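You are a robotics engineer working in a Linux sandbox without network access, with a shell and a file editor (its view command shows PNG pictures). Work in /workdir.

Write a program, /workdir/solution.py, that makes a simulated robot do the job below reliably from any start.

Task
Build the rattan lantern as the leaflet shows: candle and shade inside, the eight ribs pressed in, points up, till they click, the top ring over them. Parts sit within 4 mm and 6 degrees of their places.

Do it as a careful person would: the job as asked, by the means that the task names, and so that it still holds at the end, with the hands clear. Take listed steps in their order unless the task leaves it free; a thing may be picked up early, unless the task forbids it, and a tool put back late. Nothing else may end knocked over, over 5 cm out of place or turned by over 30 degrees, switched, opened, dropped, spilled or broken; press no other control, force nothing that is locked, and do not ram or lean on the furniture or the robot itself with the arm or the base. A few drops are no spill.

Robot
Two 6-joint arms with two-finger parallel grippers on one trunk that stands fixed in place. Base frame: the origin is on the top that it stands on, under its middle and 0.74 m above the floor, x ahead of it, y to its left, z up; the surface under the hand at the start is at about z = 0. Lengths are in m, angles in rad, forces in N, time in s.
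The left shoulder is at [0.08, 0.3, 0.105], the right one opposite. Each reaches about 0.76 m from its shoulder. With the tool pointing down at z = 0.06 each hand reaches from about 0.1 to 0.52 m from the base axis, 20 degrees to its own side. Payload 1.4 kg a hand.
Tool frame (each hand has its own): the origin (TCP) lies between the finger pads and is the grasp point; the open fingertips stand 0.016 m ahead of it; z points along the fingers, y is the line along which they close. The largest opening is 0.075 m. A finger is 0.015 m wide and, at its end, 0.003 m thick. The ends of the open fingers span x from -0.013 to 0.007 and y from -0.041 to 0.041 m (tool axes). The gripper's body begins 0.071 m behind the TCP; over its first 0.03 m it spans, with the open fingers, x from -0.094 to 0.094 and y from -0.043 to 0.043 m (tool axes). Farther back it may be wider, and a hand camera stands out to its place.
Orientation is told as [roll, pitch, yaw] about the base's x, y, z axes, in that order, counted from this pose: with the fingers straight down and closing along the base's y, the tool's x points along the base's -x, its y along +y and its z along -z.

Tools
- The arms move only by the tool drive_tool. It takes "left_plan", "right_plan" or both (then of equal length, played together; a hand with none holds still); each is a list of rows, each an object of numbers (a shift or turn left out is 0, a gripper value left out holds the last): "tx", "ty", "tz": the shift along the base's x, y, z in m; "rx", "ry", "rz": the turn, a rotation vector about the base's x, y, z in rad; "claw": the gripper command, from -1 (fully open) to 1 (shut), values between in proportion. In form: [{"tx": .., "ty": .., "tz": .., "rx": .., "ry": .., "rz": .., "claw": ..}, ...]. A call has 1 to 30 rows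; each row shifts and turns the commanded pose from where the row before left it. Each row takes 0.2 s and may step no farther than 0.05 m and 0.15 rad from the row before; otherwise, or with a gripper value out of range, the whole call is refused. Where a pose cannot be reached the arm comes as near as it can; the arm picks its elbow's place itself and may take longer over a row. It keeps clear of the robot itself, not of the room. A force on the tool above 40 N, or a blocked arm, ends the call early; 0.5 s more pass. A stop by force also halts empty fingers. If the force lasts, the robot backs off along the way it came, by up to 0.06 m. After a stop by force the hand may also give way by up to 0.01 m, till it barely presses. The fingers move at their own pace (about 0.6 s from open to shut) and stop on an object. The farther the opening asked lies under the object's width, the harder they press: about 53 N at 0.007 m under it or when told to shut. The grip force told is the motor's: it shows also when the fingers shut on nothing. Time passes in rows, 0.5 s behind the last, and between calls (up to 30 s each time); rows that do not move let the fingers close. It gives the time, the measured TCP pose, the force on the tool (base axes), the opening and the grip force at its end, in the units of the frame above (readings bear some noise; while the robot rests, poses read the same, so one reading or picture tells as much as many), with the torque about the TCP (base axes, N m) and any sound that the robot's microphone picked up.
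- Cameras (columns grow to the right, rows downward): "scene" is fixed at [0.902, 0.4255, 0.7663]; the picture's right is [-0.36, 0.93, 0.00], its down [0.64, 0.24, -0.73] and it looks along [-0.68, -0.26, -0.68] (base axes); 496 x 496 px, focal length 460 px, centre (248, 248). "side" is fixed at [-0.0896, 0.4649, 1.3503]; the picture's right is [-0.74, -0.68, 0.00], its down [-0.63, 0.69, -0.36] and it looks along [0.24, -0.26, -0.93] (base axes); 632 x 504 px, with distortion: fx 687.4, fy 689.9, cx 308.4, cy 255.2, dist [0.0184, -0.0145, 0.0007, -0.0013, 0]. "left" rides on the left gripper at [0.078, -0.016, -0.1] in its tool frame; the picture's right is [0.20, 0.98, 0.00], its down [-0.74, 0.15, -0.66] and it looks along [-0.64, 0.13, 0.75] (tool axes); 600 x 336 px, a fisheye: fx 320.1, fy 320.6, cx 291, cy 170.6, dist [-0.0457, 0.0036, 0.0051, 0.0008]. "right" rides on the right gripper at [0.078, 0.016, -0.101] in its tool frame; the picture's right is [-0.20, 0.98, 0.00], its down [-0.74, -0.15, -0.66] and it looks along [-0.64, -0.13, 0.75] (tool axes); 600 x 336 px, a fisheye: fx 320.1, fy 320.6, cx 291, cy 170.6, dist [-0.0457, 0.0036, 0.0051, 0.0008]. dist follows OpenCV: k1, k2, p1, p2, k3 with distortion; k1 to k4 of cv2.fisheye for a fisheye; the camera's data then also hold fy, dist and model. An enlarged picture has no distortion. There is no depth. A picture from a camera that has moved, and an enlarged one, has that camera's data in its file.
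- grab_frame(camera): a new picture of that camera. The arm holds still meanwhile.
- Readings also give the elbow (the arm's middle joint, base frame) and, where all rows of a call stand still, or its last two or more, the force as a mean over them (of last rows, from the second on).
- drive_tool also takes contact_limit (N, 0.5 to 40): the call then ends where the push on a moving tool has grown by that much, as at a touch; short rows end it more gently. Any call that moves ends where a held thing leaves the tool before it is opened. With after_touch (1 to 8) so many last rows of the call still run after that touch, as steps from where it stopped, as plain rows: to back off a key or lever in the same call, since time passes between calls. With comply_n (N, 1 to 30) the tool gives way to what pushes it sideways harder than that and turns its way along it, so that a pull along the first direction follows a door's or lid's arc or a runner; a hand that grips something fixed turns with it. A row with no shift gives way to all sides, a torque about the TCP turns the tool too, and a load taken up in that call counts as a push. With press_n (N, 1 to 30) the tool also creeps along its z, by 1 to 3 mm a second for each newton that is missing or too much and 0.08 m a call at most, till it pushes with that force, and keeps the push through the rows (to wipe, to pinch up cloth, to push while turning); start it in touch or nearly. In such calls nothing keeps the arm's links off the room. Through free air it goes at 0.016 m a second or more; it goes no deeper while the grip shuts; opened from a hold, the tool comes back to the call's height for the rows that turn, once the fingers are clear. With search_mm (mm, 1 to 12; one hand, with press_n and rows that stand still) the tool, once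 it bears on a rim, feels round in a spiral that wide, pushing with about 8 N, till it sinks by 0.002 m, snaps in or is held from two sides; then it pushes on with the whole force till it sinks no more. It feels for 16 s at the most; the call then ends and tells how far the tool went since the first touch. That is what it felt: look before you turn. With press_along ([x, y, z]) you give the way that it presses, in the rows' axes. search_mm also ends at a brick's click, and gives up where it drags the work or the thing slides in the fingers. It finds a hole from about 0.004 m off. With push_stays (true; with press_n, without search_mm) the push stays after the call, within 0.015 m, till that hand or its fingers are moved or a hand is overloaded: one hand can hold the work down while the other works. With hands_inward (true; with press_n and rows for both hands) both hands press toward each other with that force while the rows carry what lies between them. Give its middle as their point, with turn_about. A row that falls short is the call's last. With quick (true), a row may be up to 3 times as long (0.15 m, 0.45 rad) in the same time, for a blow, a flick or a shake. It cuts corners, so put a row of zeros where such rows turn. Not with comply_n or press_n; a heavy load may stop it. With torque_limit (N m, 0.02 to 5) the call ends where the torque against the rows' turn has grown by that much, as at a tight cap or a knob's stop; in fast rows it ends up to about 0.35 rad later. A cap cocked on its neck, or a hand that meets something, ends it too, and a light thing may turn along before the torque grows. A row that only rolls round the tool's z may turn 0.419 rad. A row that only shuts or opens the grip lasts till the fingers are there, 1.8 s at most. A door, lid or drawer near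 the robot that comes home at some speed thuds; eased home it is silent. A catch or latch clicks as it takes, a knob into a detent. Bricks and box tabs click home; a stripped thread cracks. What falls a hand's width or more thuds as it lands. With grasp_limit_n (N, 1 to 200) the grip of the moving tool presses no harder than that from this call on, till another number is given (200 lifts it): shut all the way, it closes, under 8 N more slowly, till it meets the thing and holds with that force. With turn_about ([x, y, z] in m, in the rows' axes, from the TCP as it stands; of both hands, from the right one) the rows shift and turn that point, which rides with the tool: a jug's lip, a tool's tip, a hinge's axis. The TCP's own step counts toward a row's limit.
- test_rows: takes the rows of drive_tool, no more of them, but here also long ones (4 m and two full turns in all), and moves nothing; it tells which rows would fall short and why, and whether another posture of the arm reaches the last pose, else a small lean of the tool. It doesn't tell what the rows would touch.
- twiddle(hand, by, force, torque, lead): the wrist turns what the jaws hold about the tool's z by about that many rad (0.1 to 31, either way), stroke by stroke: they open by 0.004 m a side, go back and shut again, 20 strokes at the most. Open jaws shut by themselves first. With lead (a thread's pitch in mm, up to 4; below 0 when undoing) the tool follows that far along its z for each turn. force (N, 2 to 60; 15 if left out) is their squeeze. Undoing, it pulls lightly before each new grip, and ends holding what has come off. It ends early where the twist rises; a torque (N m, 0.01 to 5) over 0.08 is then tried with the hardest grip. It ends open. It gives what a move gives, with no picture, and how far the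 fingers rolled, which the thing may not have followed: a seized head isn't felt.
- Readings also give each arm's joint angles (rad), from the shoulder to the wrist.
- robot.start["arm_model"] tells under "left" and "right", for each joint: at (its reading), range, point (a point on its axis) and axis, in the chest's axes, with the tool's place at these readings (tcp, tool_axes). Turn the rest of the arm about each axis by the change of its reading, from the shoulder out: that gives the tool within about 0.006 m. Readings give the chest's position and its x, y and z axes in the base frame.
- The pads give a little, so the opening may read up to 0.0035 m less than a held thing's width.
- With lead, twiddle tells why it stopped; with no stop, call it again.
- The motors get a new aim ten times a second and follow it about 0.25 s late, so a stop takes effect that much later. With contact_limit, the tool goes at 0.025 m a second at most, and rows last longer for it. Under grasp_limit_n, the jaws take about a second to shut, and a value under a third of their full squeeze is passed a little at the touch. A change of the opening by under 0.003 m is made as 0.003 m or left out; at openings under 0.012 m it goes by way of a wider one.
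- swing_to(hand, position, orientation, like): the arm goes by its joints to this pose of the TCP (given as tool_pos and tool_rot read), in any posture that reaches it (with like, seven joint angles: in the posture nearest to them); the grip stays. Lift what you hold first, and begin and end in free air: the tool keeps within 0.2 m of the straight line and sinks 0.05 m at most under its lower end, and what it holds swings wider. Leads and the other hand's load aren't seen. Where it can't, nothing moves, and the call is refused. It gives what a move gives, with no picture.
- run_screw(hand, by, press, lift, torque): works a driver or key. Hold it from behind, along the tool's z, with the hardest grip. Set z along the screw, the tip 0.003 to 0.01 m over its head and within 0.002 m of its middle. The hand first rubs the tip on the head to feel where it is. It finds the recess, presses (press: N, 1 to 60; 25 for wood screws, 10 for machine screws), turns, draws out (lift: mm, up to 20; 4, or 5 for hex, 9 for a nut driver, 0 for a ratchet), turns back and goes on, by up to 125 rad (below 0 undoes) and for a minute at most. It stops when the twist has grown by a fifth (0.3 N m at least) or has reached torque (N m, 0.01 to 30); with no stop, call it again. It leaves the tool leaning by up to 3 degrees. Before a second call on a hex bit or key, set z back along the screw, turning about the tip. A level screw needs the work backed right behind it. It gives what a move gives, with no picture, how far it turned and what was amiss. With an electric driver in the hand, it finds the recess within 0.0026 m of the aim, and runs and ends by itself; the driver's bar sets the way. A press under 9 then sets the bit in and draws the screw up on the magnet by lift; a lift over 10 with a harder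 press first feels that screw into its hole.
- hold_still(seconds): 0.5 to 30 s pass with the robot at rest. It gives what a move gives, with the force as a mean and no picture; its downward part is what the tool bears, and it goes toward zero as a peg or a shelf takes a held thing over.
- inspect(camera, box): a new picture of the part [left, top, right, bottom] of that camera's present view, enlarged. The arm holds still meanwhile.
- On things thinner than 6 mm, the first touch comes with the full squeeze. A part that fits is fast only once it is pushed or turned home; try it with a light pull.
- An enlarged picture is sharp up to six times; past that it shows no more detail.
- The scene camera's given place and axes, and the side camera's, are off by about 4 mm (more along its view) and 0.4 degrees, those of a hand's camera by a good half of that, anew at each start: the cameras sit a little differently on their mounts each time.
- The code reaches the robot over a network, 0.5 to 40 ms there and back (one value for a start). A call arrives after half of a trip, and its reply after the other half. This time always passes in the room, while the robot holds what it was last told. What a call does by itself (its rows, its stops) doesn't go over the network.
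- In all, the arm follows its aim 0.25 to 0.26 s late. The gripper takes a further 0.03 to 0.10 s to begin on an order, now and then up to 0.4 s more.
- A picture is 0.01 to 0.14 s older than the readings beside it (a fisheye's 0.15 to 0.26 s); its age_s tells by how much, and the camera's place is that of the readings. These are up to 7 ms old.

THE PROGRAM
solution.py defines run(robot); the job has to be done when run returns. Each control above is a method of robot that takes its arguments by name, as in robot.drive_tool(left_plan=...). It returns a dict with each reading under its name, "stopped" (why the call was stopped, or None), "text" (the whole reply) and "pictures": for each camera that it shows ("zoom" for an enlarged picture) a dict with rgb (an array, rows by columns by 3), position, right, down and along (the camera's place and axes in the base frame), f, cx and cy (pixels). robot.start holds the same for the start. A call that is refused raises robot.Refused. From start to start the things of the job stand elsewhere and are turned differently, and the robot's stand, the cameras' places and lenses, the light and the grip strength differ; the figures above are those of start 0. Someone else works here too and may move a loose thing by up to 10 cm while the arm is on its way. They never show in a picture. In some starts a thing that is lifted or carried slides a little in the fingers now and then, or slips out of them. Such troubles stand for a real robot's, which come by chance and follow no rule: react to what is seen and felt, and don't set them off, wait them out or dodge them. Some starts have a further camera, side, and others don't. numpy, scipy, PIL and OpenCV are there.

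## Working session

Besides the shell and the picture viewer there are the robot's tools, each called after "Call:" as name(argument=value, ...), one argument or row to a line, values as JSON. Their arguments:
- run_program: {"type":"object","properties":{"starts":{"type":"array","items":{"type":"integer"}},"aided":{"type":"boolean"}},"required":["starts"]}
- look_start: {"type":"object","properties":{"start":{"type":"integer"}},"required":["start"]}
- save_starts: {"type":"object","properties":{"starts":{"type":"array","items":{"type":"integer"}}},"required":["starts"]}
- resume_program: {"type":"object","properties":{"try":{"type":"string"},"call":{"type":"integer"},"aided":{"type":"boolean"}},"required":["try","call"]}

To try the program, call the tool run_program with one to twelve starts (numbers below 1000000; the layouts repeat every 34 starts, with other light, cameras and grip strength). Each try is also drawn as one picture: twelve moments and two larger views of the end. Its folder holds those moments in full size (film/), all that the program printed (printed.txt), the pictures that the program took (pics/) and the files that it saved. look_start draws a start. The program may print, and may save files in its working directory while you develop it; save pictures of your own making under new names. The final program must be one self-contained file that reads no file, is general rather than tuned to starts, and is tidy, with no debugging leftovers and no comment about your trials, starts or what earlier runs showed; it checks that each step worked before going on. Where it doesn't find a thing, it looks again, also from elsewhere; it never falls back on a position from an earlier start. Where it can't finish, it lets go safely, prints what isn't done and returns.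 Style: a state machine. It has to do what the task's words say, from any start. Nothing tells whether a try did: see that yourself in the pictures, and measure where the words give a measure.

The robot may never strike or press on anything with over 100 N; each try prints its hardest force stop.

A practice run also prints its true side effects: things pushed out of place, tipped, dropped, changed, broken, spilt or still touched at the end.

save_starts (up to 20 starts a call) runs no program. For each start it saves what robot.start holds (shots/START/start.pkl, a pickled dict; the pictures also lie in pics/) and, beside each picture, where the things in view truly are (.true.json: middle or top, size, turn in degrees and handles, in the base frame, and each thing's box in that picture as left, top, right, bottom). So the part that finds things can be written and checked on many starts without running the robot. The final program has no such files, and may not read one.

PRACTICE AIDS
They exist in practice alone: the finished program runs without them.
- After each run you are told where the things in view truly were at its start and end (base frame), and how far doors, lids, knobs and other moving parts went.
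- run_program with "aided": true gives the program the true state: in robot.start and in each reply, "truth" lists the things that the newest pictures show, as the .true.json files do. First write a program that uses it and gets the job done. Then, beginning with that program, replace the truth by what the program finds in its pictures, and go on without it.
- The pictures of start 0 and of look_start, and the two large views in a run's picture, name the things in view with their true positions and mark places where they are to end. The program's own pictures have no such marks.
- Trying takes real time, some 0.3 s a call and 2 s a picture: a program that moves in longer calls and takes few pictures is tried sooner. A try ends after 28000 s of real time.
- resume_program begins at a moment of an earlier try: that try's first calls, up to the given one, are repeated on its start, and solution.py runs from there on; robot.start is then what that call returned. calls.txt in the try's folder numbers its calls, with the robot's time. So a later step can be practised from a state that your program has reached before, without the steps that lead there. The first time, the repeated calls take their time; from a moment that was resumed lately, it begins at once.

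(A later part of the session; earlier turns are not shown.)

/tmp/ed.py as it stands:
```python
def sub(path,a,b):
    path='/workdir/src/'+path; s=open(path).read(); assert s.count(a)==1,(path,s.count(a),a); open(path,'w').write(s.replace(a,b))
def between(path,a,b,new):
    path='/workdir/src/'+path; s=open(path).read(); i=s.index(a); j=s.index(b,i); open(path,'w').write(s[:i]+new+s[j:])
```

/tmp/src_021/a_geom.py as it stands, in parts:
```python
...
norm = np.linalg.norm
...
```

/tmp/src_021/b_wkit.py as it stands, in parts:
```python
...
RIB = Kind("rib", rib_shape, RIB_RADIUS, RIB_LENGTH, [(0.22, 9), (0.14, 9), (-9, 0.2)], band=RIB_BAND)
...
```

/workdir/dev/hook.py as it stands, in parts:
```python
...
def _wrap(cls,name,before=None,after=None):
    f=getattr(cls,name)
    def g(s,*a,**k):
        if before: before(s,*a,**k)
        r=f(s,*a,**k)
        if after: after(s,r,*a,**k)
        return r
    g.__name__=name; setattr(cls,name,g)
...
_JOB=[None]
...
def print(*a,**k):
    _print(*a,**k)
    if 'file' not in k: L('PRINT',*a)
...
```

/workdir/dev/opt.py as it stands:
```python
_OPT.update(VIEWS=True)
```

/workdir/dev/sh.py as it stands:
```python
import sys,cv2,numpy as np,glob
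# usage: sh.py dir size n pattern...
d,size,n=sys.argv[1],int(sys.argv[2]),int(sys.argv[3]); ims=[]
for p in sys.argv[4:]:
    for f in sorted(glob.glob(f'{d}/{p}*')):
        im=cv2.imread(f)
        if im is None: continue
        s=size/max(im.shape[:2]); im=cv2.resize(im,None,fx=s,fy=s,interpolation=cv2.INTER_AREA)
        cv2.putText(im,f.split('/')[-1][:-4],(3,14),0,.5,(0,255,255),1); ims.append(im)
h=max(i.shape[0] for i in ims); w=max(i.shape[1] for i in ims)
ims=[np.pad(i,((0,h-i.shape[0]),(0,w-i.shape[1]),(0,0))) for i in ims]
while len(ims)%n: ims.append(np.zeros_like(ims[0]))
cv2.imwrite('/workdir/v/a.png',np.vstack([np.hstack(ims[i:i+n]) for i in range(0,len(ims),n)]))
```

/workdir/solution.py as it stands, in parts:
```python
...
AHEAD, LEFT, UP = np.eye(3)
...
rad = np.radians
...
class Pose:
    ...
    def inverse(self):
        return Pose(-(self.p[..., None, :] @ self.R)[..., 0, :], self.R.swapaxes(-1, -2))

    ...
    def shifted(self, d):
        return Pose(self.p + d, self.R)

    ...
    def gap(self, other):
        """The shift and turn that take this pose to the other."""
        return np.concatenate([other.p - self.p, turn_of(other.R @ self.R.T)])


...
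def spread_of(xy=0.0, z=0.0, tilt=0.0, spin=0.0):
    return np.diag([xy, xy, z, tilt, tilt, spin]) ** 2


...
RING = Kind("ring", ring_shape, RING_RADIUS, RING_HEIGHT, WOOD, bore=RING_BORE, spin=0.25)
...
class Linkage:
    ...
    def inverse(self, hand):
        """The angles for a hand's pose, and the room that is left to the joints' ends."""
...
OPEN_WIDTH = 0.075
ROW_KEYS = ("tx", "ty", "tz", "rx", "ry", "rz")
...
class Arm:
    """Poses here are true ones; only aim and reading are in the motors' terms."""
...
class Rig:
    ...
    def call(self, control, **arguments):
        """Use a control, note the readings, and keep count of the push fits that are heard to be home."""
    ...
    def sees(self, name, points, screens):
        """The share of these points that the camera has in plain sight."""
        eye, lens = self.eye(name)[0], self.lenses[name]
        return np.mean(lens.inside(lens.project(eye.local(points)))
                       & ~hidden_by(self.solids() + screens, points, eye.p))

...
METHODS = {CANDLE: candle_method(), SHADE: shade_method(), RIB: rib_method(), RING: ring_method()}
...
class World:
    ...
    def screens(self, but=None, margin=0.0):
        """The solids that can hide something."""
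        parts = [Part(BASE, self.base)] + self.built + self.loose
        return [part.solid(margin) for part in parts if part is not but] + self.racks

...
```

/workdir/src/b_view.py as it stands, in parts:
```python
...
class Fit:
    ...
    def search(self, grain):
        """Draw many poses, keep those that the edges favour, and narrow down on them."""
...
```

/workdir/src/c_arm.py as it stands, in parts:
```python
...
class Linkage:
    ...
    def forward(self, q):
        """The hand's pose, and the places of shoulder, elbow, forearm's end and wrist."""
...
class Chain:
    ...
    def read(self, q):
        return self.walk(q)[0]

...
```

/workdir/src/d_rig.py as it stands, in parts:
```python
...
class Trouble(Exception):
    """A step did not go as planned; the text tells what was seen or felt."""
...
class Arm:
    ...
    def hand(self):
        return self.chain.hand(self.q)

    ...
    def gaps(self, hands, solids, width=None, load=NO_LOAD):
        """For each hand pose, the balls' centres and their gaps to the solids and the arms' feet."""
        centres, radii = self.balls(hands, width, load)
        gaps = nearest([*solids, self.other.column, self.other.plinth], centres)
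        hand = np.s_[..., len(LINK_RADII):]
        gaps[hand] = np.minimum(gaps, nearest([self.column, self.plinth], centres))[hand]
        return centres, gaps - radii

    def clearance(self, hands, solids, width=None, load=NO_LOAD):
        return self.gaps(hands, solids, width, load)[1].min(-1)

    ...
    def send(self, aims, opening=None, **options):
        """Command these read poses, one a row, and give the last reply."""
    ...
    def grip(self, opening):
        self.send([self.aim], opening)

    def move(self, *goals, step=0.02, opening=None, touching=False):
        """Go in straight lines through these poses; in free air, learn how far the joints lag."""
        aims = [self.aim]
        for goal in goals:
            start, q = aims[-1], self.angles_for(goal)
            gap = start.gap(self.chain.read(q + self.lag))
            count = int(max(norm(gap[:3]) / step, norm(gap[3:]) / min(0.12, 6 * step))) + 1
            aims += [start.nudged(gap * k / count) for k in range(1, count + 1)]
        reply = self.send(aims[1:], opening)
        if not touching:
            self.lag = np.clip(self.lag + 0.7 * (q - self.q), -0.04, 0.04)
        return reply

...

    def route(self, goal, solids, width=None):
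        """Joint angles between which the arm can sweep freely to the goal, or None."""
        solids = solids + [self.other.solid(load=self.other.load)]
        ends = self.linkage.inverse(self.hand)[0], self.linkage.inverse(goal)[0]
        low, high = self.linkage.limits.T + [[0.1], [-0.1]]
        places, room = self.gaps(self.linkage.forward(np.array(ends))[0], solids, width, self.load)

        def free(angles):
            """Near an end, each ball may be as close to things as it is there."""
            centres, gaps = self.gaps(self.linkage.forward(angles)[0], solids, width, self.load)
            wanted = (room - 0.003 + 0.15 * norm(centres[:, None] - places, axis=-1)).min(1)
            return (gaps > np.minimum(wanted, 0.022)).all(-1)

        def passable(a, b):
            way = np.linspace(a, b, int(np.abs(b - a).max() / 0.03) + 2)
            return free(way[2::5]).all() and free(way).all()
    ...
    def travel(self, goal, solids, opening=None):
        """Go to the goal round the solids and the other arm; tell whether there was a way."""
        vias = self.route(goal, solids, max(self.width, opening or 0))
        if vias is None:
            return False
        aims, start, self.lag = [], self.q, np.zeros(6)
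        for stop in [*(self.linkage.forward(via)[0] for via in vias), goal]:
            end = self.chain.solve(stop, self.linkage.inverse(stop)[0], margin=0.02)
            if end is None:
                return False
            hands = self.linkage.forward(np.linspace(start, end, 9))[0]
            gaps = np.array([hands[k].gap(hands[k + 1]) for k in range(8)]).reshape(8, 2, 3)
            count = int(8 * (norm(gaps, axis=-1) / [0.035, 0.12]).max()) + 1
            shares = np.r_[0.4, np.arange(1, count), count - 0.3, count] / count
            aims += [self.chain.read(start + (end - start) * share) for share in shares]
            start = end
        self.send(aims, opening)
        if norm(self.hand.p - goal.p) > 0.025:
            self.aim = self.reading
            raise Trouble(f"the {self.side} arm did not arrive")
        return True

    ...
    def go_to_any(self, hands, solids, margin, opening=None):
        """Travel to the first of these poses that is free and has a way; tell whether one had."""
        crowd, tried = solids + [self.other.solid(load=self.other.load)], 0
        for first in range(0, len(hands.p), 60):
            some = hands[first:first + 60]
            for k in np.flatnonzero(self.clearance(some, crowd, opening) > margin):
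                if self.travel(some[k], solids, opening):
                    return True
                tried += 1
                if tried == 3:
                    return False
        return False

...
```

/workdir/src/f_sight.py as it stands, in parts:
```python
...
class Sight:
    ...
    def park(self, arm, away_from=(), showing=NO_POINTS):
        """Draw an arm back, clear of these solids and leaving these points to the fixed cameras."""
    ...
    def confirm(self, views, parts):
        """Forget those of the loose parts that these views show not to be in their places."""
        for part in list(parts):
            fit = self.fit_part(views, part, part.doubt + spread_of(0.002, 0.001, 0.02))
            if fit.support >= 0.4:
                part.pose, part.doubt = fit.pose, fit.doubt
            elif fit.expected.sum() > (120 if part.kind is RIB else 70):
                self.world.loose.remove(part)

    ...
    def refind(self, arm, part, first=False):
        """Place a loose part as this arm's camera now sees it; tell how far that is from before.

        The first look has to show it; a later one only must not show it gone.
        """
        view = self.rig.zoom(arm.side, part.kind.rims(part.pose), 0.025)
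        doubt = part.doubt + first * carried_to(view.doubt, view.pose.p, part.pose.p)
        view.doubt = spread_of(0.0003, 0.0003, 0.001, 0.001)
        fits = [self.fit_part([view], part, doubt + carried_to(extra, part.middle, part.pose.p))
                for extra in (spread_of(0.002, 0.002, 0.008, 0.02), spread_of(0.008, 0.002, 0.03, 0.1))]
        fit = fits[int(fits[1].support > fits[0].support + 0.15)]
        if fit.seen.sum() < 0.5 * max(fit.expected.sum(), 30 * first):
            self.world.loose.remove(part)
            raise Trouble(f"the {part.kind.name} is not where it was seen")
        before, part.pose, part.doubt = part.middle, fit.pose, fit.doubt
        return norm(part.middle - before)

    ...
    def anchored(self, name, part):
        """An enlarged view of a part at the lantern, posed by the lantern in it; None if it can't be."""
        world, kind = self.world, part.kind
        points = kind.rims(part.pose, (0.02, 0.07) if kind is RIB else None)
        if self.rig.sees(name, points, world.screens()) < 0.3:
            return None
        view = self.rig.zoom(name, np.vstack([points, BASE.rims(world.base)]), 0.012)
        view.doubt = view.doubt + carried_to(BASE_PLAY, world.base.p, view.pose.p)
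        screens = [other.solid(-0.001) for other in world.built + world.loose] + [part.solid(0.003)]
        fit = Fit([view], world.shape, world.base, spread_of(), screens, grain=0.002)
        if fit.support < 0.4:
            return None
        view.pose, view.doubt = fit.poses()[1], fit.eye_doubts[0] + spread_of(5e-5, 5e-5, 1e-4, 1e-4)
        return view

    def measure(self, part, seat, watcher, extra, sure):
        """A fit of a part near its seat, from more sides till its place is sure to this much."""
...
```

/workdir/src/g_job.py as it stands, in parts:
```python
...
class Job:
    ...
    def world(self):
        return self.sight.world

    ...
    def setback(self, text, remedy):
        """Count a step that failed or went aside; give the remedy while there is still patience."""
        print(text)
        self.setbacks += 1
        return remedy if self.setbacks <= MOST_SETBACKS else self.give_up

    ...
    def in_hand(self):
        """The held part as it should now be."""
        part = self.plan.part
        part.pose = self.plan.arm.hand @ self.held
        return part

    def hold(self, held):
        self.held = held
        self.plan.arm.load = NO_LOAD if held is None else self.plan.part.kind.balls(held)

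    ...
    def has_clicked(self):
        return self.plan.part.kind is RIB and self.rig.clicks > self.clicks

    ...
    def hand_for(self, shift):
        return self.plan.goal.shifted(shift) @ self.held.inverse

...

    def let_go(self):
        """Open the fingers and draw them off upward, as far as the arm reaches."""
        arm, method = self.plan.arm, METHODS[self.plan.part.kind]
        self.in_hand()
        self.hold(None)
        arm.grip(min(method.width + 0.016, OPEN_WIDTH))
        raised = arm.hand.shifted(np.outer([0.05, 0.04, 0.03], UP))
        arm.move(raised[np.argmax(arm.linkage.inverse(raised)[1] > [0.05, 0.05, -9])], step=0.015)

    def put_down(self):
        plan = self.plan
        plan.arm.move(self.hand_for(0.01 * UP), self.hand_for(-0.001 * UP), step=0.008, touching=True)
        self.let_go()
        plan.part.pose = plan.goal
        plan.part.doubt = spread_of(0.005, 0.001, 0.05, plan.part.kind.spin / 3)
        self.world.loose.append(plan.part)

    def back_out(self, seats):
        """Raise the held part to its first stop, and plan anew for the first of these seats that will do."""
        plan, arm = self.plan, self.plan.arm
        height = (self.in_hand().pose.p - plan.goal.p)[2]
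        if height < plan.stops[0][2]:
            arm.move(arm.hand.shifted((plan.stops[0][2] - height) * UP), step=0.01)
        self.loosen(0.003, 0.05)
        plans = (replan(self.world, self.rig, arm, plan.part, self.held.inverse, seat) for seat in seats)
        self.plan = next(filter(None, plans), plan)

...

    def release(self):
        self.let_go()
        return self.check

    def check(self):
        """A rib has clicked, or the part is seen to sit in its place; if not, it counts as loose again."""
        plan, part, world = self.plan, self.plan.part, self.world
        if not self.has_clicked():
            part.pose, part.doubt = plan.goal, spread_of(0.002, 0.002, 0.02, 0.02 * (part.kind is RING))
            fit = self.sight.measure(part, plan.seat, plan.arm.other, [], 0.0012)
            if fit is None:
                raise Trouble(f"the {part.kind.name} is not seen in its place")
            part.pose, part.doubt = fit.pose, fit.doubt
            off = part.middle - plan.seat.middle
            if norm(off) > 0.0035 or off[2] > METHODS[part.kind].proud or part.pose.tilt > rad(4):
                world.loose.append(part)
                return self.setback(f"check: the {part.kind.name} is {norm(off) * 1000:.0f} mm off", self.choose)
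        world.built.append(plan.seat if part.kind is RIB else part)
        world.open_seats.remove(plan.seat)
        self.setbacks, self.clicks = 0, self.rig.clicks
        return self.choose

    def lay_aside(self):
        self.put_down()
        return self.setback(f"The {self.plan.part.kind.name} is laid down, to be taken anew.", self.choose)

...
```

```bash
cd /workdir; for d in runs/0*; do [ -f $d/log.txt ] || continue; n=$(grep -c "STATE grasp" $d/log.txt); s=$(grep -h "PRINT.*left the tool\|PRINT.*not in the fingers" $d/log.txt | sed -E 's/.*c([0-9]+)\] PRINT (\w+): .*(row [0-9]+|not in).*/c\1 \2 \3/' | tr '\n' ';'); [ -n "$s" ] && echo "$d grasps $n: $s"; done; echo; for d in runs/0*; do grep -l "lantern is built" $d/log.txt 2>/dev/null; done | wc -l; sed -n '/STATE insert/,/does not go in/p' runs/024_start34/log.txt | awk '/c24[0-9]\]|c25[0-9]\]|c26[0-9]\]|c27[0-9]\]|c28[0-9]\]/' | grep -v "shape" | cut -c1-170 | head -60
```

```text
runs/018_start9 grasps 12: c504 grasp row 5;
runs/021_start64 grasps 12: c432 grasp row 9;
runs/024_start34 grasps 15: c153 grasp row 9;
runs/024_start38 grasps 14: c122 approach row 11;c423 carry row 11;
runs/024_start42 grasps 13: c292 grasp row 7;

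16
[ 452 c240]    f175 rib 0.91 ri39/43 at [362.4, -103.6, 11.8] d [0.5, -0.4, -1.7] tilt [0.5, 0.1] sd [1.8, 0.9, 0.4, 6.0]
[ 452 c240]    f176 rib 0.93 ri40/43 at [362.7, -103.4, 11.8] d [0.9, -0.2, -1.6] tilt [0.2, -0.1] sd [3.1, 1.4, 0.4, 12.2]
[ 452 c240]   refind False 1.8
[ 453 c241]    mv r err [-0.4, -0.2, -0.8] lag [-4.3, 3.8, 7.3, -13.2, -6.9, -4.0] F [-0.9, 0.5, -0.1] 
[ 453 c242]    f177 rib 0.89 ri41/46 at [363.4, -103.7, 10.2] d [1.0, -0.1, -1.5] tilt [0.6, 0.2] sd [1.8, 0.8, 0.4, 6.3]
[ 454 c242]    f178 rib 0.93 ri43/46 at [363.4, -103.7, 10.3] d [1.1, -0.1, -1.5] tilt [1.0, 0.4] sd [2.8, 1.2, 0.4, 11.1]
[ 454 c242]   refind False 2.0
[ 456 c244]    mv r err [0.7, 1.1, -1.1] lag [-5.4, 4.0, 2.3, -5.9, -6.8, -1.8] F [-0.6, -0.1, -2.8] 
[ 456 c244] STATE carry rib right w10.5
[ 459 c245]    tr l True to [319.9, 450.0, 280.0] err [0.2, 0.3, 0.1]
[ 461 c246]    tr r True to [367.1, 196.1, 192.2] err [-2.4, -0.3, 3.6]
[ 463 c247]    tr l True to [284.9, 304.4, 159.6] err [-1.0, -0.1, 1.5]
[ 463 c247] STATE align rib right w10.5
[ 467 c251]    f183 rib 0.84 sc63/71 le36/48 si18/21 at [367.1, 199.2, 62.2] d [-1.3, -0.3, 3.2] tilt [-1.0, -0.1] sd [0.2, 0.3, 0.3, 5.6]
[ 467 c251]   miss rtz [-1.0, 1.4, 3.6] turn 1.0
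[ 468 c252]    mv r err [-1.5, -1.3, 2.0] lag [-2.8, 1.5, 5.8, -11.3, -6.1, 4.3] F [0.7, 1.3, 1.0] 
[ 470 c254]    f186 rib 0.80 sc65/71 le40/61 at [355.2, 181.7, 35.9] d [1.4, 0.3, -0.6] tilt [-0.4, 0.5] sd [0.2, 0.3, 0.3, 4.0]
[ 470 c254]   miss rtz [-2.7, -0.8, 2.0] turn 0.6
[ 471 c255]    mv r err [0.6, -0.1, 1.8] lag [-2.1, 1.4, 10.0, -14.3, -6.7, 3.1] F [1.3, 2.0, 1.0] 
[ 473 c257]    f189 rib 0.74 sc60/71 le37/61 at [354.4, 184.2, 35.8] d [-0.7, -0.2, -0.5] tilt [0.1, -0.3] sd [0.2, 0.3, 0.3, 3.6]
[ 473 c257]   miss rtz [0.5, -0.5, 1.8] turn 0.4
[ 473 c257] STATE insert rib right w10.5
[ 474 c258]    mv r err [-0.6, 0.6, 0.7] lag [-2.3, 1.4, 11.6, -15.2, -5.0, -0.5] F [-0.8, -2.1, -0.6] 
[ 475 c259]    mv r err [2.2, 4.2, 7.3] lag [-2.3, 1.4, 11.6, -15.2, -5.0, -0.5] F [1.0, 1.2, 3.9]  part rtz [9.2, 0.5, 12.4]
[ 476 c260]    mv r err [0.9, -0.6, -0.8] lag [-1.4, 1.5, 9.0, -12.9, -7.0, -2.2] F [0.6, 1.4, 0.6] 
[ 478 c262]    f192 rib 0.78 sc59/71 le34/48 at [349.8, 177.9, 33.4] d [-5.7, -5.8, -0.3] tilt [2.6, 2.5] sd [0.2, 0.4, 0.3, 5.5]
[ 478 c262]   miss rtz [0.0, -1.1, -0.8] turn 3.6
[ 479 c263]    mv r err [-0.7, -0.5, -1.4] lag [-0.8, 2.1, 6.1, -13.2, -2.8, -0.6] F [0.9, 0.4, 0.6] 
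[ 481 c265]    f195 rib 0.80 sc60/72 le47/61 at [354.3, 183.0, 32.7] d [0.9, -0.3, -0.4] tilt [0.2, 0.2] sd [0.2, 0.3, 0.3, 3.5]
[ 481 c265]   miss rtz [-1.4, 0.5, -1.4] turn 0.4
[ 482 c266]    mv r err [-0.6, 0.8, 0.3] lag [-1.7, 0.6, 9.3, -15.3, -2.6, -2.6] F [0.7, 1.8, 0.6] 
[ 485 c268]    f198 rib 0.84 sc61/72 le51/61 at [353.4, 184.8, 34.8] d [-0.3, -0.5, 0.1] tilt [0.2, -0.1] sd [0.2, 0.3, 0.3, 3.1]
[ 485 c268]   miss rtz [0.4, 1.3, 0.3] turn 0.2
[ 486 c269]    mv r err [-0.8, -0.1, -0.5] lag [-2.9, 2.2, 5.2, -12.4, -3.8, -1.8] F [0.2, 1.5, 0.7] 
[ 486 c270]    mv r err [-0.6, 0.4, 0.3] lag [-4.1, 2.6, 4.7, -11.3, -5.0, -1.5] F [1.4, 2.9, 0.1] 
[ 487 c271]    mv r err [3.0, 3.4, 7.0] lag [-4.1, 2.6, 4.7, -11.3, -5.0, -1.5] F [0.8, 0.8, 4.1]  part rtz [8.4, -1.3, 12.2]
[ 488 c272]    mv r err [2.2, -0.6, 1.5] lag [-1.3, 1.6, 9.7, -14.0, -4.0, 0.8] F [1.0, 3.2, 0.9] 
[ 490 c274]    f201 rib 0.83 sc63/71 le44/58 at [351.4, 178.8, 34.6] d [-5.7, -4.8, -1.4] tilt [1.7, 2.2] sd [0.2, 0.3, 0.3, 5.0]
[ 490 c274]   miss rtz [0.8, -2.5, 1.5] turn 2.8
[ 491 c275]    mv r err [-1.3, -0.6, -1.9] lag [-1.8, 3.9, 2.2, -10.7, -2.2, -0.9] F [0.5, 1.3, 0.0] 
[ 493 c277]    f204 rib 0.86 sc59/71 le54/61 at [353.8, 183.9, 33.1] d [1.2, 0.3, 0.5] tilt [0.3, -0.2] sd [0.2, 0.3, 0.3, 3.8]
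[ 493 c277]   miss rtz [-1.5, 1.3, -1.9] turn 0.4
[ 494 c278]    mv r err [0.3, 0.3, 0.6] lag [-0.6, 3.8, 3.2, -10.2, 0.6, -4.1] F [0.9, 0.5, -0.2] 
[ 495 c279]    mv r err [1.7, 2.6, 6.1] lag [-0.6, 3.8, 3.2, -10.2, 0.6, -4.1] F [0.5, 0.1, 3.6]  part rtz [6.0, -0.8, 11.2]
[ 495 c280]    mv r err [0.1, -0.3, 1.2] lag [-0.7, 6.0, 1.5, -8.4, -0.6, -2.4] F [0.7, 0.8, -0.6] 
[ 497 c282]    f207 rib 0.83 sc66/72 le44/61 at [351.6, 179.5, 36.4] d [-3.6, -4.6, 0.7] tilt [1.6, 1.9] sd [0.2, 0.3, 0.3, 3.4]
[ 497 c282]   miss rtz [0.3, -0.6, 1.2] turn 2.5
[ 498 c283]    mv r err [-0.5, 0.2, -1.4] lag [-0.6, 3.3, 5.0, -13.8, 1.8, -3.6] F [0.4, 1.9, 0.0] 
[ 500 c285]    f210 rib 0.79 sc64/74 le43/61 at [353.3, 184.2, 32.7] d [-0.0, 0.4, -0.4] tilt [0.3, 0.2] sd [0.2, 0.3, 0.3, 2.8]
[ 500 c285]   miss rtz [-1.0, 0.9, -1.4] turn 0.4
[ 501 c286]    mv r err [0.1, 0.5, -0.6] lag [-2.4, 1.1, 6.8, -14.0, -4.3, -5.1] F [1.4, 1.7, 0.3] 
[ 503 c288]    f213 rib 0.84 sc65/75 le49/61 at [354.6, 184.7, 33.7] d [-0.4, 0.2, -0.2] tilt [-0.0, 0.1] sd [0.2, 0.3, 0.3, 2.6]
[ 503 c288]   miss rtz [0.4, -0.2, -0.6] turn 0.3
[ 504 c289]    mv r err [-1.2, -0.1, -0.7] lag [-4.8, 1.7, 5.1, -14.6, -9.0, -7.5] F [1.7, 1.3, 1.5] 
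```

```bash
cd /workdir; grep "base after\|base before" runs/024_start34/log.txt; ls runs/024_start34 | grep -v "^f[0-9]" | head -70 | tr '\n' ' '; sed -n '/c289\]/,/c377\]/p' runs/024_start34/log.txt | grep "miss\|part rtz\|PRINT\|STATE" | cut -c1-40,80-170 | sed -E 's/ +/ /g' | head -80; python3 dev/sh.py runs/024_start34 500 4 f187 f188 f189 f196 f197 f198
```

```text
[  29 c26] base before [322.9, 141.6, 9.0] -0.02 [5.9, 4.8, 0.0, 0.0, 0.0, 6.8]
[  29 c26] base after [314.1, 144.1, 9.0] -0.23
calls.txt film film.png log.txt pics printed.txt solution.py st_108_choose.pkl st_119_carry.pkl st_121_align.pkl st_134_insert.pkl st_142_choose.pkl st_156_survey.pkl st_165_choose.pkl st_175_carry.pkl st_177_align.pkl st_190_insert.pkl st_198_choose.pkl st_208_carry.pkl st_211_align.pkl st_224_insert.pkl st_232_choose.pkl st_244_carry.pkl st_247_align.pkl st_257_insert.pkl st_28_survey.pkl st_329_carry.pkl st_331_align.pkl st_339_insert.pkl st_377_choose.pkl st_389_carry.pkl st_392_align.pkl st_404_insert.pkl st_412_choose.pkl st_423_survey.pkl st_436_choose.pkl st_446_carry.pkl st_448_align.pkl st_460_insert.pkl st_468_choose.pkl st_480_carry.pkl st_483_align.pkl st_502_insert.pkl st_510_choose.pkl st_521_carry.pkl st_523_align.pkl st_541_insert.pkl st_550_choose.pkl st_561_carry.pkl st_563_align.pkl st_575_insert.pkl st_583_choose.pkl st_595_carry.pkl st_597_align.pkl st_608_insert.pkl st_617_choose.pkl st_627_carry.pkl st_630_align.pkl st_63_choose.pkl st_649_insert.pkl st_662_choose.pkl st_76_survey.pkl st_85_choose.pkl st_98_survey.pkl views_108.pkl views_165.pkl views_436.pkl views_63.pkl views_85.pkl [ 505 c290] mv r err [1.4, 1.9, 6.9] F [-0.4, 0.1, 3.2] part rtz [6.5, -1.0, 12.1]
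[ 507 c293] miss rtz [2.0, -1.0, 1.5] 
[ 510 c296] miss rtz [0.2, -0.7, -0.3]
[ 511 c298] mv r err [1.3, 2.2, 6.7] ] F [0.7, 0.4, 2.7] part rtz [5.1, 0.6, 11.8]
[ 514 c301] miss rtz [-0.9, -0.7, 0.8]
[ 517 c304] miss rtz [-0.3, 0.4, 0.7] 
[ 519 c306] mv r err [1.9, 2.6, 5.7] F [-0.1, -1.3, 3.4] part rtz [5.5, -0.9, 10.8]
[ 522 c309] miss rtz [0.5, -0.8, -0.4]
[ 525 c312] miss rtz [0.4, 0.2, 0.2] t
[ 526 c314] mv r err [1.2, 2.9, 6.7] F [-0.6, -1.5, 3.6] part rtz [6.1, 0.7, 11.8]
[ 530 c317] miss rtz [1.1, -0.5, 0.2] 
[ 533 c320] miss rtz [-0.2, 0.4, -2.2]
[ 534 c322] mv r err [0.6, 1.0, 5.9] [-0.3, 0.2, 2.6] part rtz [2.7, -0.0, 11.0]
[ 537 c325] miss rtz [-0.8, -1.0, 2.2]
[ 540 c328] miss rtz [-0.7, 0.4, 0.6] 
[ 540 c328] PRINT insert: the rib does n
[ 540 c328] STATE recover rib right w10.
[ 541 c329] STATE carry rib right w10.8
[ 543 c331] STATE align rib right w10.8
[ 545 c333] miss rtz [1.0, 0.8, 3.7] t
[ 548 c336] miss rtz [-2.0, 0.6, 0.4] 
[ 551 c339] miss rtz [-0.2, -0.6, 0.3]
[ 551 c339] STATE insert rib right w10.8
[ 552 c341] mv r err [0.3, 1.6, 6.1] F [0.0, -0.5, 3.4] part rtz [3.9, 0.8, 11.3]
[ 555 c344] miss rtz [1.0, 0.9, 0.8] t
[ 559 c347] miss rtz [-0.7, -1.3, 0.9]
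[ 562 c350] miss rtz [0.3, -0.8, 0.8] 
[ 563 c352] mv r err [-0.1, 1.6, 6.1] F [-1.4, -3.2, 3.0] part rtz [3.8, 1.1, 11.3]
[ 566 c355] miss rtz [-0.2, 0.9, 1.1] 
[ 569 c358] miss rtz [-0.4, 0.2, -1.6]
[ 571 c360] mv r err [-1.1, 1.9, 6.3]] F [-0.2, 0.1, 2.4] part rtz [2.9, 1.6, 11.5]
[ 574 c363] miss rtz [-0.0, 0.4, 1.2] 
[ 576 c366] miss rtz [0.9, -0.0, 0.1] 
[ 579 c369] miss rtz [0.4, 0.2, 0.3] t
[ 580 c371] mv r err [-0.5, -1.2, 0.2] F [1.6, 1.6, -0.1] part rtz [-0.8, -0.6, 5.1]
[ 580 c371] STATE press rib right w10.8
[ 584 c375] mv r err [-0.7, 2.4, 6.0] F [-1.4, -3.4, 4.2] part rtz [5.1, 2.2, -1.5]
[ 584 c375] STATE release rib right w10.
```

View /workdir/v/a.png

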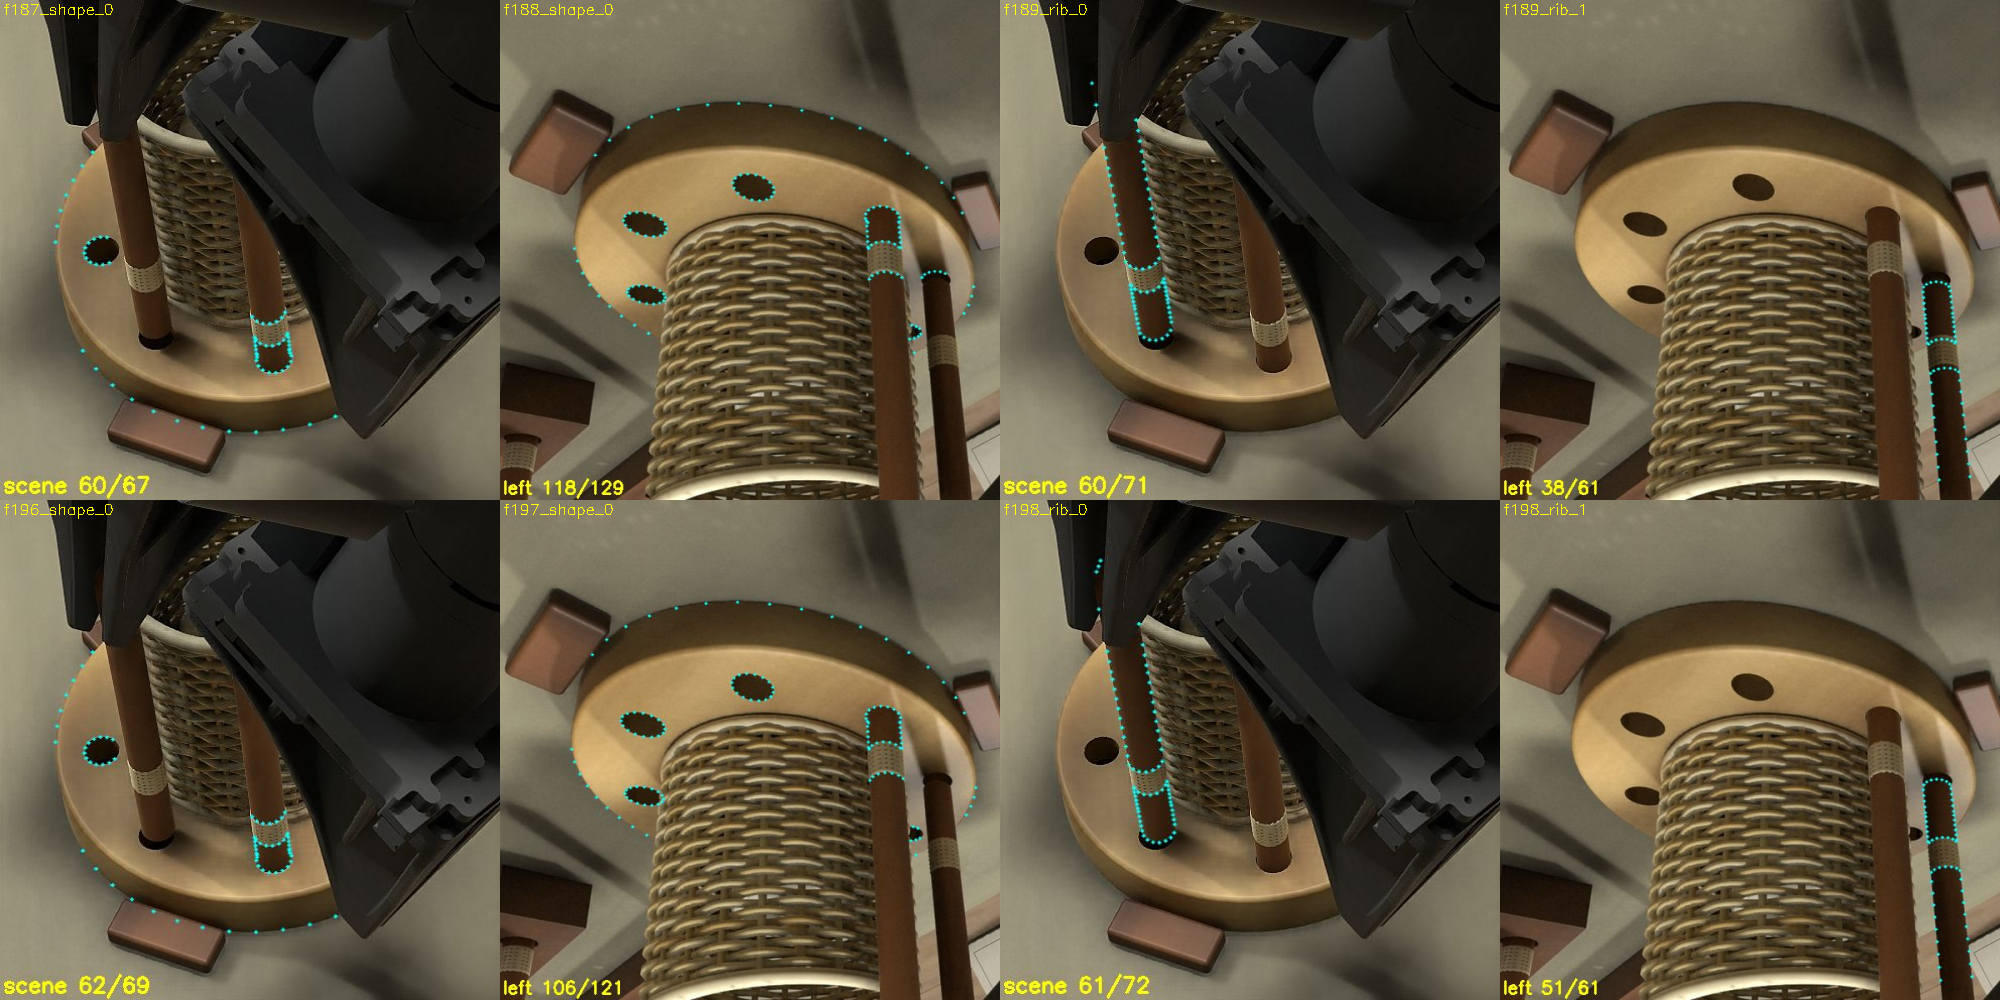

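```bash
cd /workdir; cat > dev/ins.py <<'E'
import sys,re,collections
C=collections.Counter(); rows=[]
for d in sys.argv[1:]:
    try: T=open(d+'/log.txt').read()
    except: continue
    for blk in T.split('STATE choose')[1:]:
        if 'STATE insert rib' not in blk: continue
        q=re.search(r' q (\[.*?\])',blk).group(1); ln=re.search(r'lean (\d+)',blk).group(1); side=re.search(r'plan \S+ (\w+)',blk).group(1)
        b=blk[:blk.find('STATE press')] if 'STATE press' in blk else blk
        n=len(re.findall('part rtz',b)); C[n]+=1
        if n>2: print(d,n,side,ln,q)
print(sorted(C.items()))
E
python3 dev/ins.py runs/01[89]* runs/02*
```

```text
runs/018_start9 6 right 59 [61.0, 26.0, 84.0, 11.0, 99.0, 5.0]
runs/019_start46 3 right 45 [35.0, -5.0, 109.0, 54.0, 130.0, 56.0]
runs/021_start36 3 right 59 [57.0, 24.0, 85.0, 21.0, 54.0, -26.0]
runs/021_start53 7 left 52 [38.0, -9.0, 120.0, 17.0, 89.0, -1.0]
runs/021_start64 3 right 59 [56.0, 30.0, 77.0, 19.0, 61.0, -19.0]
runs/024_start34 12 right 52 [61.0, 30.0, 73.0, 25.0, 99.0, 7.0]
runs/024_start35 3 right 59 [61.0, 28.0, 82.0, 12.0, 99.0, 6.0]
[(1, 96), (2, 25), (3, 4), (6, 1), (7, 1), (12, 1)]
```

```bash
cd /workdir; grep -n -A8 "base after" runs/024_start38/log.txt | cut -c1-200; grep -n -B12 "base before" runs/024_start38/log.txt | cut -c1-200; grep -c "sc[0-9]" runs/024_start3*/log.txt; grep "shape" runs/024_start38/log.txt | cut -c1-100 | head -20; ls runs/024_start38/pics | head -30 | tr '\n' ' '
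```

```text
39:[  35 c34] base after [326.5, 149.7, 9.0] 0.23
40-[  36 c35]    f21 base 0.98 sc64/65 eye 4.0 10.7
41-[  36 c35] STATE survey 
42-[  37 c36]    tr l True to [327.7, 65.9, 243.0] err [0.5, -0.3, -1.5]
43-[  38 c38]    tr l True to [392.8, 289.3, 241.7] err [-0.4, 0.6, -0.3]
44-[  41 c41]    tr l True to [111.0, 108.7, 254.5] err [0.0, -1.6, -1.1]
45-[  43 c43]    tr l True to [330.0, 2.7, 242.6] err [-0.3, -0.4, -1.0]
46-[  45 c45]    tr l True to [367.3, 538.6, 245.3] err [0.2, -1.2, -2.0]
47-[  48 c48]    tr l True to [128.5, 442.6, 339.6] err [-1.7, -0.4, -1.4]
26-[  21 c21]    tr l True to [194.0, 96.8, 241.9] err [-0.1, -0.0, -1.5]
27-[  22 c22]    f16 base 0.83 le182/218 eye 2.1 4.0
28-[  23 c23]    tr l True to [276.7, 261.7, 280.0] err [1.1, -1.0, -0.2]
29-[  24 c24]    tr r True to [261.5, 157.3, 213.9] err [1.0, -1.6, 0.6]
30-[  25 c25]    f17 base 0.86 ri188/219 eye 12.7 85.1
31-[  28 c27]    tr r True to [356.2, 66.5, 213.0] err [0.5, -1.2, -1.6]
32-[  29 c28]    f18 base 0.94 ri203/217 eye 6.9 12.7
33-[  30 c29]    tr r True to [385.4, 118.2, 219.0] err [0.7, -0.9, -1.4]
34-[  31 c30]    f19 base 0.86 ri188/218 eye 4.1 20.2
35-[  33 c32]    tr r True to [227.4, 5.2, 226.4] err [1.2, -0.6, 0.3]
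36-[  34 c33]    f20 base 0.93 ri204/219 eye 5.6 4.8
37-[  35 c34]    tr r True to [250.5, -410.1, 280.0] err [1.8, 0.4, -0.3]
38:[  35 c34] base before [326.7, 148.2, 9.0] 3.09 [9.4, 9.2, 0.0, 0.0, 0.0, 44.1]
runs/024_start34/log.txt:179
runs/024_start35/log.txt:122
runs/024_start36/log.txt:117
runs/024_start37/log.txt:69
runs/024_start38/log.txt:63
[ 258 c107]    f67 shape 0.86 ri152/176 eye 1.2 5.7
[ 259 c108]    f68 shape 0.92 le122/132 eye 0.6 0.7
[ 262 c110]    f70 shape 0.83 ri137/166 eye 0.9 4.0
[ 263 c111]    f71 shape 0.91 le118/130 eye 1.3 2.0
[ 265 c113]    f73 shape 0.82 ri136/167 eye 0.7 3.3
[ 266 c114]    f74 shape 0.90 le118/131 eye 1.3 4.1
[ 270 c119]    f76 shape 0.86 ri128/150 eye 0.6 2.7
[ 271 c120]    f77 shape 0.92 le97/105 eye 1.1 4.4
[ 323 c149]    f97 shape 0.71 ri130/182 eye 1.3 4.4
[ 324 c150]    f98 shape 0.17 le5/6 eye 0.2 0.5
[ 327 c152]    f100 shape 0.86 ri97/113 eye 1.6 6.7
[ 328 c153]    f101 shape 0.73 le22/26 eye 0.5 0.9
[ 330 c155]    f103 shape 0.89 ri98/110 eye 1.6 6.7
[ 331 c156]    f104 shape 0.78 le23/28 eye 0.6 1.4
[ 334 c161]    f106 shape 0.92 ri102/111 eye 1.7 6.4
[ 335 c162]    f107 shape 0.17 le5/6 eye 0.6 0.8
[ 372 c176]    f117 shape 0.00 ri0/0 eye 0.0 0.0
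[ 374 c177]    f118 shape 0.89 le103/116 eye 1.1 5.3
[ 375 c178]    f119 shape 0.98 si43/44 eye 2.6 4.7
[ 378 c180]    f121 shape 0.93 le99/107 eye 1.4 4.5
000_left.json 000_left.png 000_right.json 000_right.png 000_scene.json 000_scene.png 000_side.json 000_side.png 006_scene.json 006_scene.png 007_zoom.json 007_zoom.png 008_zoom.json 008_zoom.png 009_side.json 009_side.png 010_zoom.json 010_zoom.png 011_zoom.json 011_zoom.png 012_zoom.json 012_zoom.png 015_left.json 015_left.png 016_zoom.json 016_zoom.png 018_zoom.json 018_zoom.png 021_zoom.json 021_zoom.png 
```

```bash
cd /workdir; cat > dev/rf.py <<'E'
import sys,re,collections,numpy as np
C=collections.defaultdict(list)
for d in sys.argv[1:]:
    try: Ls=open(d+'/log.txt').read().split('\n')
    except: continue
    st=''
    for i,l in enumerate(Ls):
        if 'STATE' in l: st=l.split('STATE ')[1].split()[0]; k=0
        if ' refind ' in l or 'not where it was' in l:
            ms=[re.search(r'f\d+ (\w+) (\S+) \w\w(\d+)/(\d+)',x) for x in Ls[i-2:i]]
            if all(ms):
                m=ms[float(ms[1].group(2))>float(ms[0].group(2))+.15]
                C[m.group(1),st,'True' in l or (st=='approach' and k==0)].append(int(m.group(3))/max(int(m.group(4)),1)); k+=1
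        if ' miss ' in l:
            m=re.search(r'f\d+ (\w+) (\S+)',Ls[i-1])
            if m: C[m.group(1),'miss',0].append(float(m.group(2)))
for k in sorted(C): v=np.sort(C[k]); print(k,len(v),np.round(v[:7],2).tolist(),np.round(np.median(v),2))
E
python3 dev/rf.py runs/01[89]* runs/02*
```

```text
('candle', 'approach', False) 23 [0.66, 0.67, 0.69, 0.72, 0.73, 0.73, 0.73] 0.77
('candle', 'approach', True) 22 [0.62, 0.67, 0.71, 0.72, 0.73, 0.73, 0.74] 0.78
('candle', 'grasp', False) 21 [0.4, 0.45, 0.47, 0.53, 0.54, 0.59, 0.66] 0.73
('candle', 'miss', 0) 54 [0.38, 0.46, 0.52, 0.56, 0.59, 0.59, 0.59] 0.68
('rib', 'approach', False) 134 [0.59, 0.62, 0.65, 0.68, 0.69, 0.72, 0.74] 0.9
('rib', 'approach', True) 117 [0.66, 0.71, 0.73, 0.74, 0.75, 0.75, 0.75] 0.9
('rib', 'grasp', False) 104 [0.0, 0.0, 0.43, 0.62, 0.65, 0.68, 0.7] 0.87
('rib', 'miss', 0) 600 [0.48, 0.48, 0.52, 0.53, 0.53, 0.55, 0.56] 0.83
('ring', 'approach', False) 16 [0.71, 0.71, 0.77, 0.78, 0.8, 0.82, 0.82] 0.84
('ring', 'approach', True) 19 [0.07, 0.09, 0.69, 0.71, 0.73, 0.73, 0.74] 0.81
('ring', 'grasp', False) 13 [0.16, 0.7, 0.73, 0.74, 0.76, 0.77, 0.78] 0.78
('ring', 'miss', 0) 50 [0.55, 0.56, 0.56, 0.58, 0.58, 0.58, 0.6] 0.69
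('shade', 'approach', False) 19 [0.54, 0.58, 0.6, 0.62, 0.63, 0.63, 0.63] 0.65
('shade', 'approach', True) 20 [0.22, 0.61, 0.61, 0.62, 0.64, 0.65, 0.66] 0.7
('shade', 'grasp', False) 22 [0.4, 0.41, 0.44, 0.46, 0.5, 0.52, 0.52] 0.56
('shade', 'miss', 0) 49 [0.5, 0.53, 0.54, 0.56, 0.56, 0.56, 0.56] 0.65
```

```bash
cd /workdir; grep -n "opening" src/d_rig.py; cat > /tmp/e1.py <<'E'
exec(open('/tmp/ed.py').read())
sub('d_rig.py','''    def move(self, *goals, step=0.02, opening=None, touching=False):''','''    def move(self, *goals, step=0.02, touching=False):''')
sub('d_rig.py','''        reply = self.send(aims[1:], opening)''','''        reply = self.send(aims[1:])''')
sub('d_rig.py','''    def route(self, goal, solids, width=None):''','''    def route(self, goal, solids):''')
sub('d_rig.py','''[0], solids, width, self.load)

        def free''','''[0], solids, load=self.load)

        def free''')
sub('d_rig.py','''self.gaps(self.linkage.forward(angles)[0], solids, width, self.load)''','''self.gaps(self.linkage.forward(angles)[0], solids, load=self.load)''')
sub('d_rig.py','''        """Go to the goal round the solids and the other arm; tell whether there was a way."""
        vias = self.route(goal, solids, max(self.width, opening or 0))''','''        """Go to the goal round the solids and the other arm, and only there set the fingers'
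        opening; tell whether there was a way."""
        vias = self.route(goal, solids)''')
sub('d_rig.py','''        self.send(aims, opening)
        if norm(self.hand.p - goal.p) > 0.025:
            self.aim = self.reading
            raise Trouble(f"the {self.side} arm did not arrive")
''','''        self.send(aims)
        if norm(self.hand.p - goal.p) > 0.025:
            self.aim = self.reading
            raise Trouble(f"the {self.side} arm did not arrive")
        if opening is not None and abs(opening - self.width) > 0.003:
            self.grip(opening)
''')
sub('d_rig.py','''self.clearance(some, crowd, opening) > margin''','''self.clearance(some, crowd) > margin''')
between('f_sight.py','''            if fit.support >= 0.4:
                part.pose''','''                self.world.loose.remove(part)''','''            if fit.support < 0.4 and fit.expected.sum() > (120 if part.kind is RIB else 70):
''')
between('f_sight.py','''        if fit.seen.sum() < 0.5 * max(fit.expected.sum(), 30 * first):''','''        before, part.pose''','''        if fit.support < 0.45 if first else fit.seen.sum() < 0.32 * (fit.expected.sum() - 6):
            self.world.loose.remove(part)
            raise Trouble(f"the {part.kind.name} is not where it was seen")
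        if fit.support < 0.5 and not first:
            return 0.0
''')
sub('g_job.py','''        self.let_go()
        return self.check
''','''        self.let_go()
        if not self.has_clicked():
            self.sight.park(self.plan.arm)
        return self.check
''')
E
python3 /tmp/e1.py; sed -n '/def refind/,/def post/p' src/f_sight.py; sed -n '/c11[4-9]\]/p' runs/024_start38/log.txt | cut -c1-200
```

```text
104:    def send(self, aims, opening=None, **options):
110:        if opening is not None:
111:            rows[0]["claw"] = float(np.clip(1 - 2 * opening / OPEN_WIDTH, -1, 1))
119:    def grip(self, opening):
120:        self.send([self.aim], opening)
122:    def move(self, *goals, step=0.02, opening=None, touching=False):
130:        reply = self.send(aims[1:], opening)
197:    def travel(self, goal, solids, opening=None):
199:        vias = self.route(goal, solids, max(self.width, opening or 0))
213:        self.send(aims, opening)
249:    def go_to_any(self, hands, solids, margin, opening=None):
254:            for k in np.flatnonzero(self.clearance(some, crowd, opening) > margin):
255:                if self.travel(some[k], solids, opening):
    def refind(self, arm, part, first=False):
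        """Place a loose part as this arm's camera now sees it; tell how far that is from before.

        The first look has to show it; a later one only must not show it gone.
        """
        view = self.rig.zoom(arm.side, part.kind.rims(part.pose), 0.025)
        doubt = part.doubt + first * carried_to(view.doubt, view.pose.p, part.pose.p)
        view.doubt = spread_of(0.0003, 0.0003, 0.001, 0.001)
        fits = [self.fit_part([view], part, doubt + carried_to(extra, part.middle, part.pose.p))
                for extra in (spread_of(0.002, 0.002, 0.008, 0.02), spread_of(0.008, 0.002, 0.03, 0.1))]
        fit = fits[int(fits[1].support > fits[0].support + 0.15)]
        if fit.support < 0.45 if first else fit.seen.sum() < 0.32 * (fit.expected.sum() - 6):
            self.world.loose.remove(part)
            raise Trouble(f"the {part.kind.name} is not where it was seen")
        if fit.support < 0.5 and not first:
            return 0.0
        before, part.pose, part.doubt = part.middle, fit.pose, fit.doubt
        return norm(part.middle - before)

    def post(self, watcher, seat, avoiding, unlike=()):
[ 266 c114]    f74 shape 0.90 le118/131 eye 1.3 4.1
[ 266 c114]    f75 candle 0.56 ri19/29 le27/55 at [325.8, 149.7, 42.7] d [-0.1, -0.3, -0.1] tilt [-0.3, 0.1] sd [0.2, 0.2, 0.2, 3.5]
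[ 266 c114]   miss rtz [-0.6, -0.1, 0.3] turn 0.3
[ 266 c114] STATE insert candle left w44.2
[ 267 c115]    mv l err [-0.4, -0.3, -1.0] lag [-2.1, 4.6, -6.8, 1.2, -3.3, -6.3] F [-1.0, 0.3, 0.7] 
[ 268 c116]    mv l err [-0.7, -0.0, 3.5] lag [-2.1, 4.6, -6.8, 1.2, -3.3, -6.3] F [-0.1, -0.5, 9.9]  part rtz [-0.7, -0.3, 0.5]
[ 268 c116] STATE release candle left w44.2
[ 268 c118]    mv l err [-0.4, 0.4, 0.1] lag [-1.6, 7.6, -9.9, 3.1, -3.2, -6.3] F [-1.0, 0.1, -0.6] 
[ 268 c118] STATE check candle left w62.1
[ 270 c119]    f76 shape 0.86 ri128/150 eye 0.6 2.7
```

```bash
cd /workdir; cat > /tmp/e2.py <<'E'
exec(open('/tmp/ed.py').read())
between('g_job.py','''    def let_go(self):''','''    def back_out''','''    def let_go(self, doubt):
        """Leave the part, which should be at its goal, and draw the fingers off upward."""
        arm, part = self.plan.arm, self.plan.part
        part.pose, part.doubt = self.plan.goal, doubt
        self.world.loose.append(part)
        self.hold(None)
        arm.grip(min(METHODS[part.kind].width + 0.016, OPEN_WIDTH))
        raised = arm.hand.shifted(np.outer([0.06, 0.05, 0.04, 0.03], UP))
        arm.move(raised[np.argmax(arm.linkage.inverse(raised)[1] > [0.05, 0.05, 0.05, -9])], step=0.015)

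    def put_down(self):
        self.plan.arm.move(self.hand_for(0.01 * UP), self.hand_for(-0.001 * UP), step=0.008, touching=True)
        self.let_go(spread_of(0.005, 0.001, 0.05, self.plan.part.kind.spin / 3))

''')
between('g_job.py','''    def release(self):''','''    def lay_aside''','''    def release(self):
        self.let_go(spread_of(0.002, 0.002, 0.02, 0.02 * (self.plan.part.kind is RING)))
        if not self.has_clicked():
            self.sight.park(self.plan.arm)
        return self.check

    def check(self):
        """A part is built in once it has clicked (a rib), or is seen to sit in its place, the hand gone."""
        plan, part, world = self.plan, self.plan.part, self.world
        if not self.has_clicked():
            fit = self.sight.measure(part, plan.seat, plan.arm.other, [], 0.0012)
            if fit is None:
                raise Trouble(f"the {part.kind.name} is not seen in its place")
            part.pose, part.doubt = fit.pose, fit.doubt
            off = part.middle - plan.seat.middle
            if norm(off) > 0.0035 or off[2] > METHODS[part.kind].proud or part.pose.tilt > rad(4):
                return self.setback(f"check: the {part.kind.name} is {norm(off) * 1000:.0f} mm off", self.choose)
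        world.loose = [other for other in world.loose if other is not part]
        world.built.append(plan.seat if part.kind is RIB else part)
        world.open_seats.remove(plan.seat)
        self.setbacks, self.clicks = 0, self.rig.clicks
        return self.choose

''')
sub('g_job.py','''        return self.plan.part.kind is RIB and self.rig.clicks > self.clicks''','''        return bool(self.plan.seat) and self.plan.part.kind is RIB and self.rig.clicks > self.clicks''')
sub('g_job.py','''                self.let_go()
        for arm''','''                self.let_go(spread_of())
        for arm''')
sub('f_sight.py','''        if self.rig.sees(name, points, world.screens()) < 0.3:''','''        if self.rig.sees(name, points, world.screens(part)) < 0.3:''')
E
python3 /tmp/e2.py
cat > dev/drop.py <<'E'

# ===== injected drops
_R=np.random.default_rng(int(time.time()*1e6)%2**32+os.getpid()); _D=dict(armed=None,seen=set(),state='')
def _arm_drop(job):
    key=len(job.world.built); kind=job.plan.part.kind.name
    _D['armed']=None
    if key not in _D['seen'] or _OPT.get('AGAIN'):
        _D['seen'].add(key)
        if _R.random()<_OPT['DROP'].get(kind,0): _D['armed']='grasp' if _R.random()<_OPT.get('LIFT',0.3) else 'carry'
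for _n in 'choose approach grasp carry align recover'.split():
    def _b(s,_n=_n):
        _D['state']=_n
        if _n=='grasp' or (_n=='carry' and _OPT['RESUME'] and not _D['seen']): _arm_drop(s)
    _wrap(Job,_n,_b)
_send=Arm.send
def _dsend(s,aims,opening=None,**k):
    j=_JOB[0]
    if _D['armed']==_D['state'] and j.held is not None and s is j.plan.arm and len(aims)>4:
        _D['armed']=None; n=int(len(aims)*_R.uniform(*_OPT.get('WHEN',(0.3,1.05)))); n=min(n,len(aims),30)
        rows=[]
        for aim in aims[:n]: rows.append(dict(zip(ROW_KEYS,map(float,s.aim.gap(aim))))); s.aim=aim
        rows[-1]['claw']=float(np.clip(1-2*(s.width+0.012)/OPEN_WIDTH,-1,1))
        s.rig.call('drive_tool',**{s.side+'_plan':rows}); p=j.in_hand().pose
        print('DROP',j.plan.part.kind.name,_D['state'],n,len(aims),np.round((p.p-j.world.base.p)*1e3).tolist())
        s.grip(0); raise Trouble('dropped')
    return _send(s,aims,opening,**k)
Arm.send=_dsend
E
echo "_OPT.update(VIEWS=True,DROP=dict(candle=1,shade=1,rib=0.4,ring=1))" > dev/opt.py; ./build.sh dev/hook.py dev/drop.py; python3 -c "
import ast;ast.parse(open('solution.py').read())"
```

```text
(no output)
```

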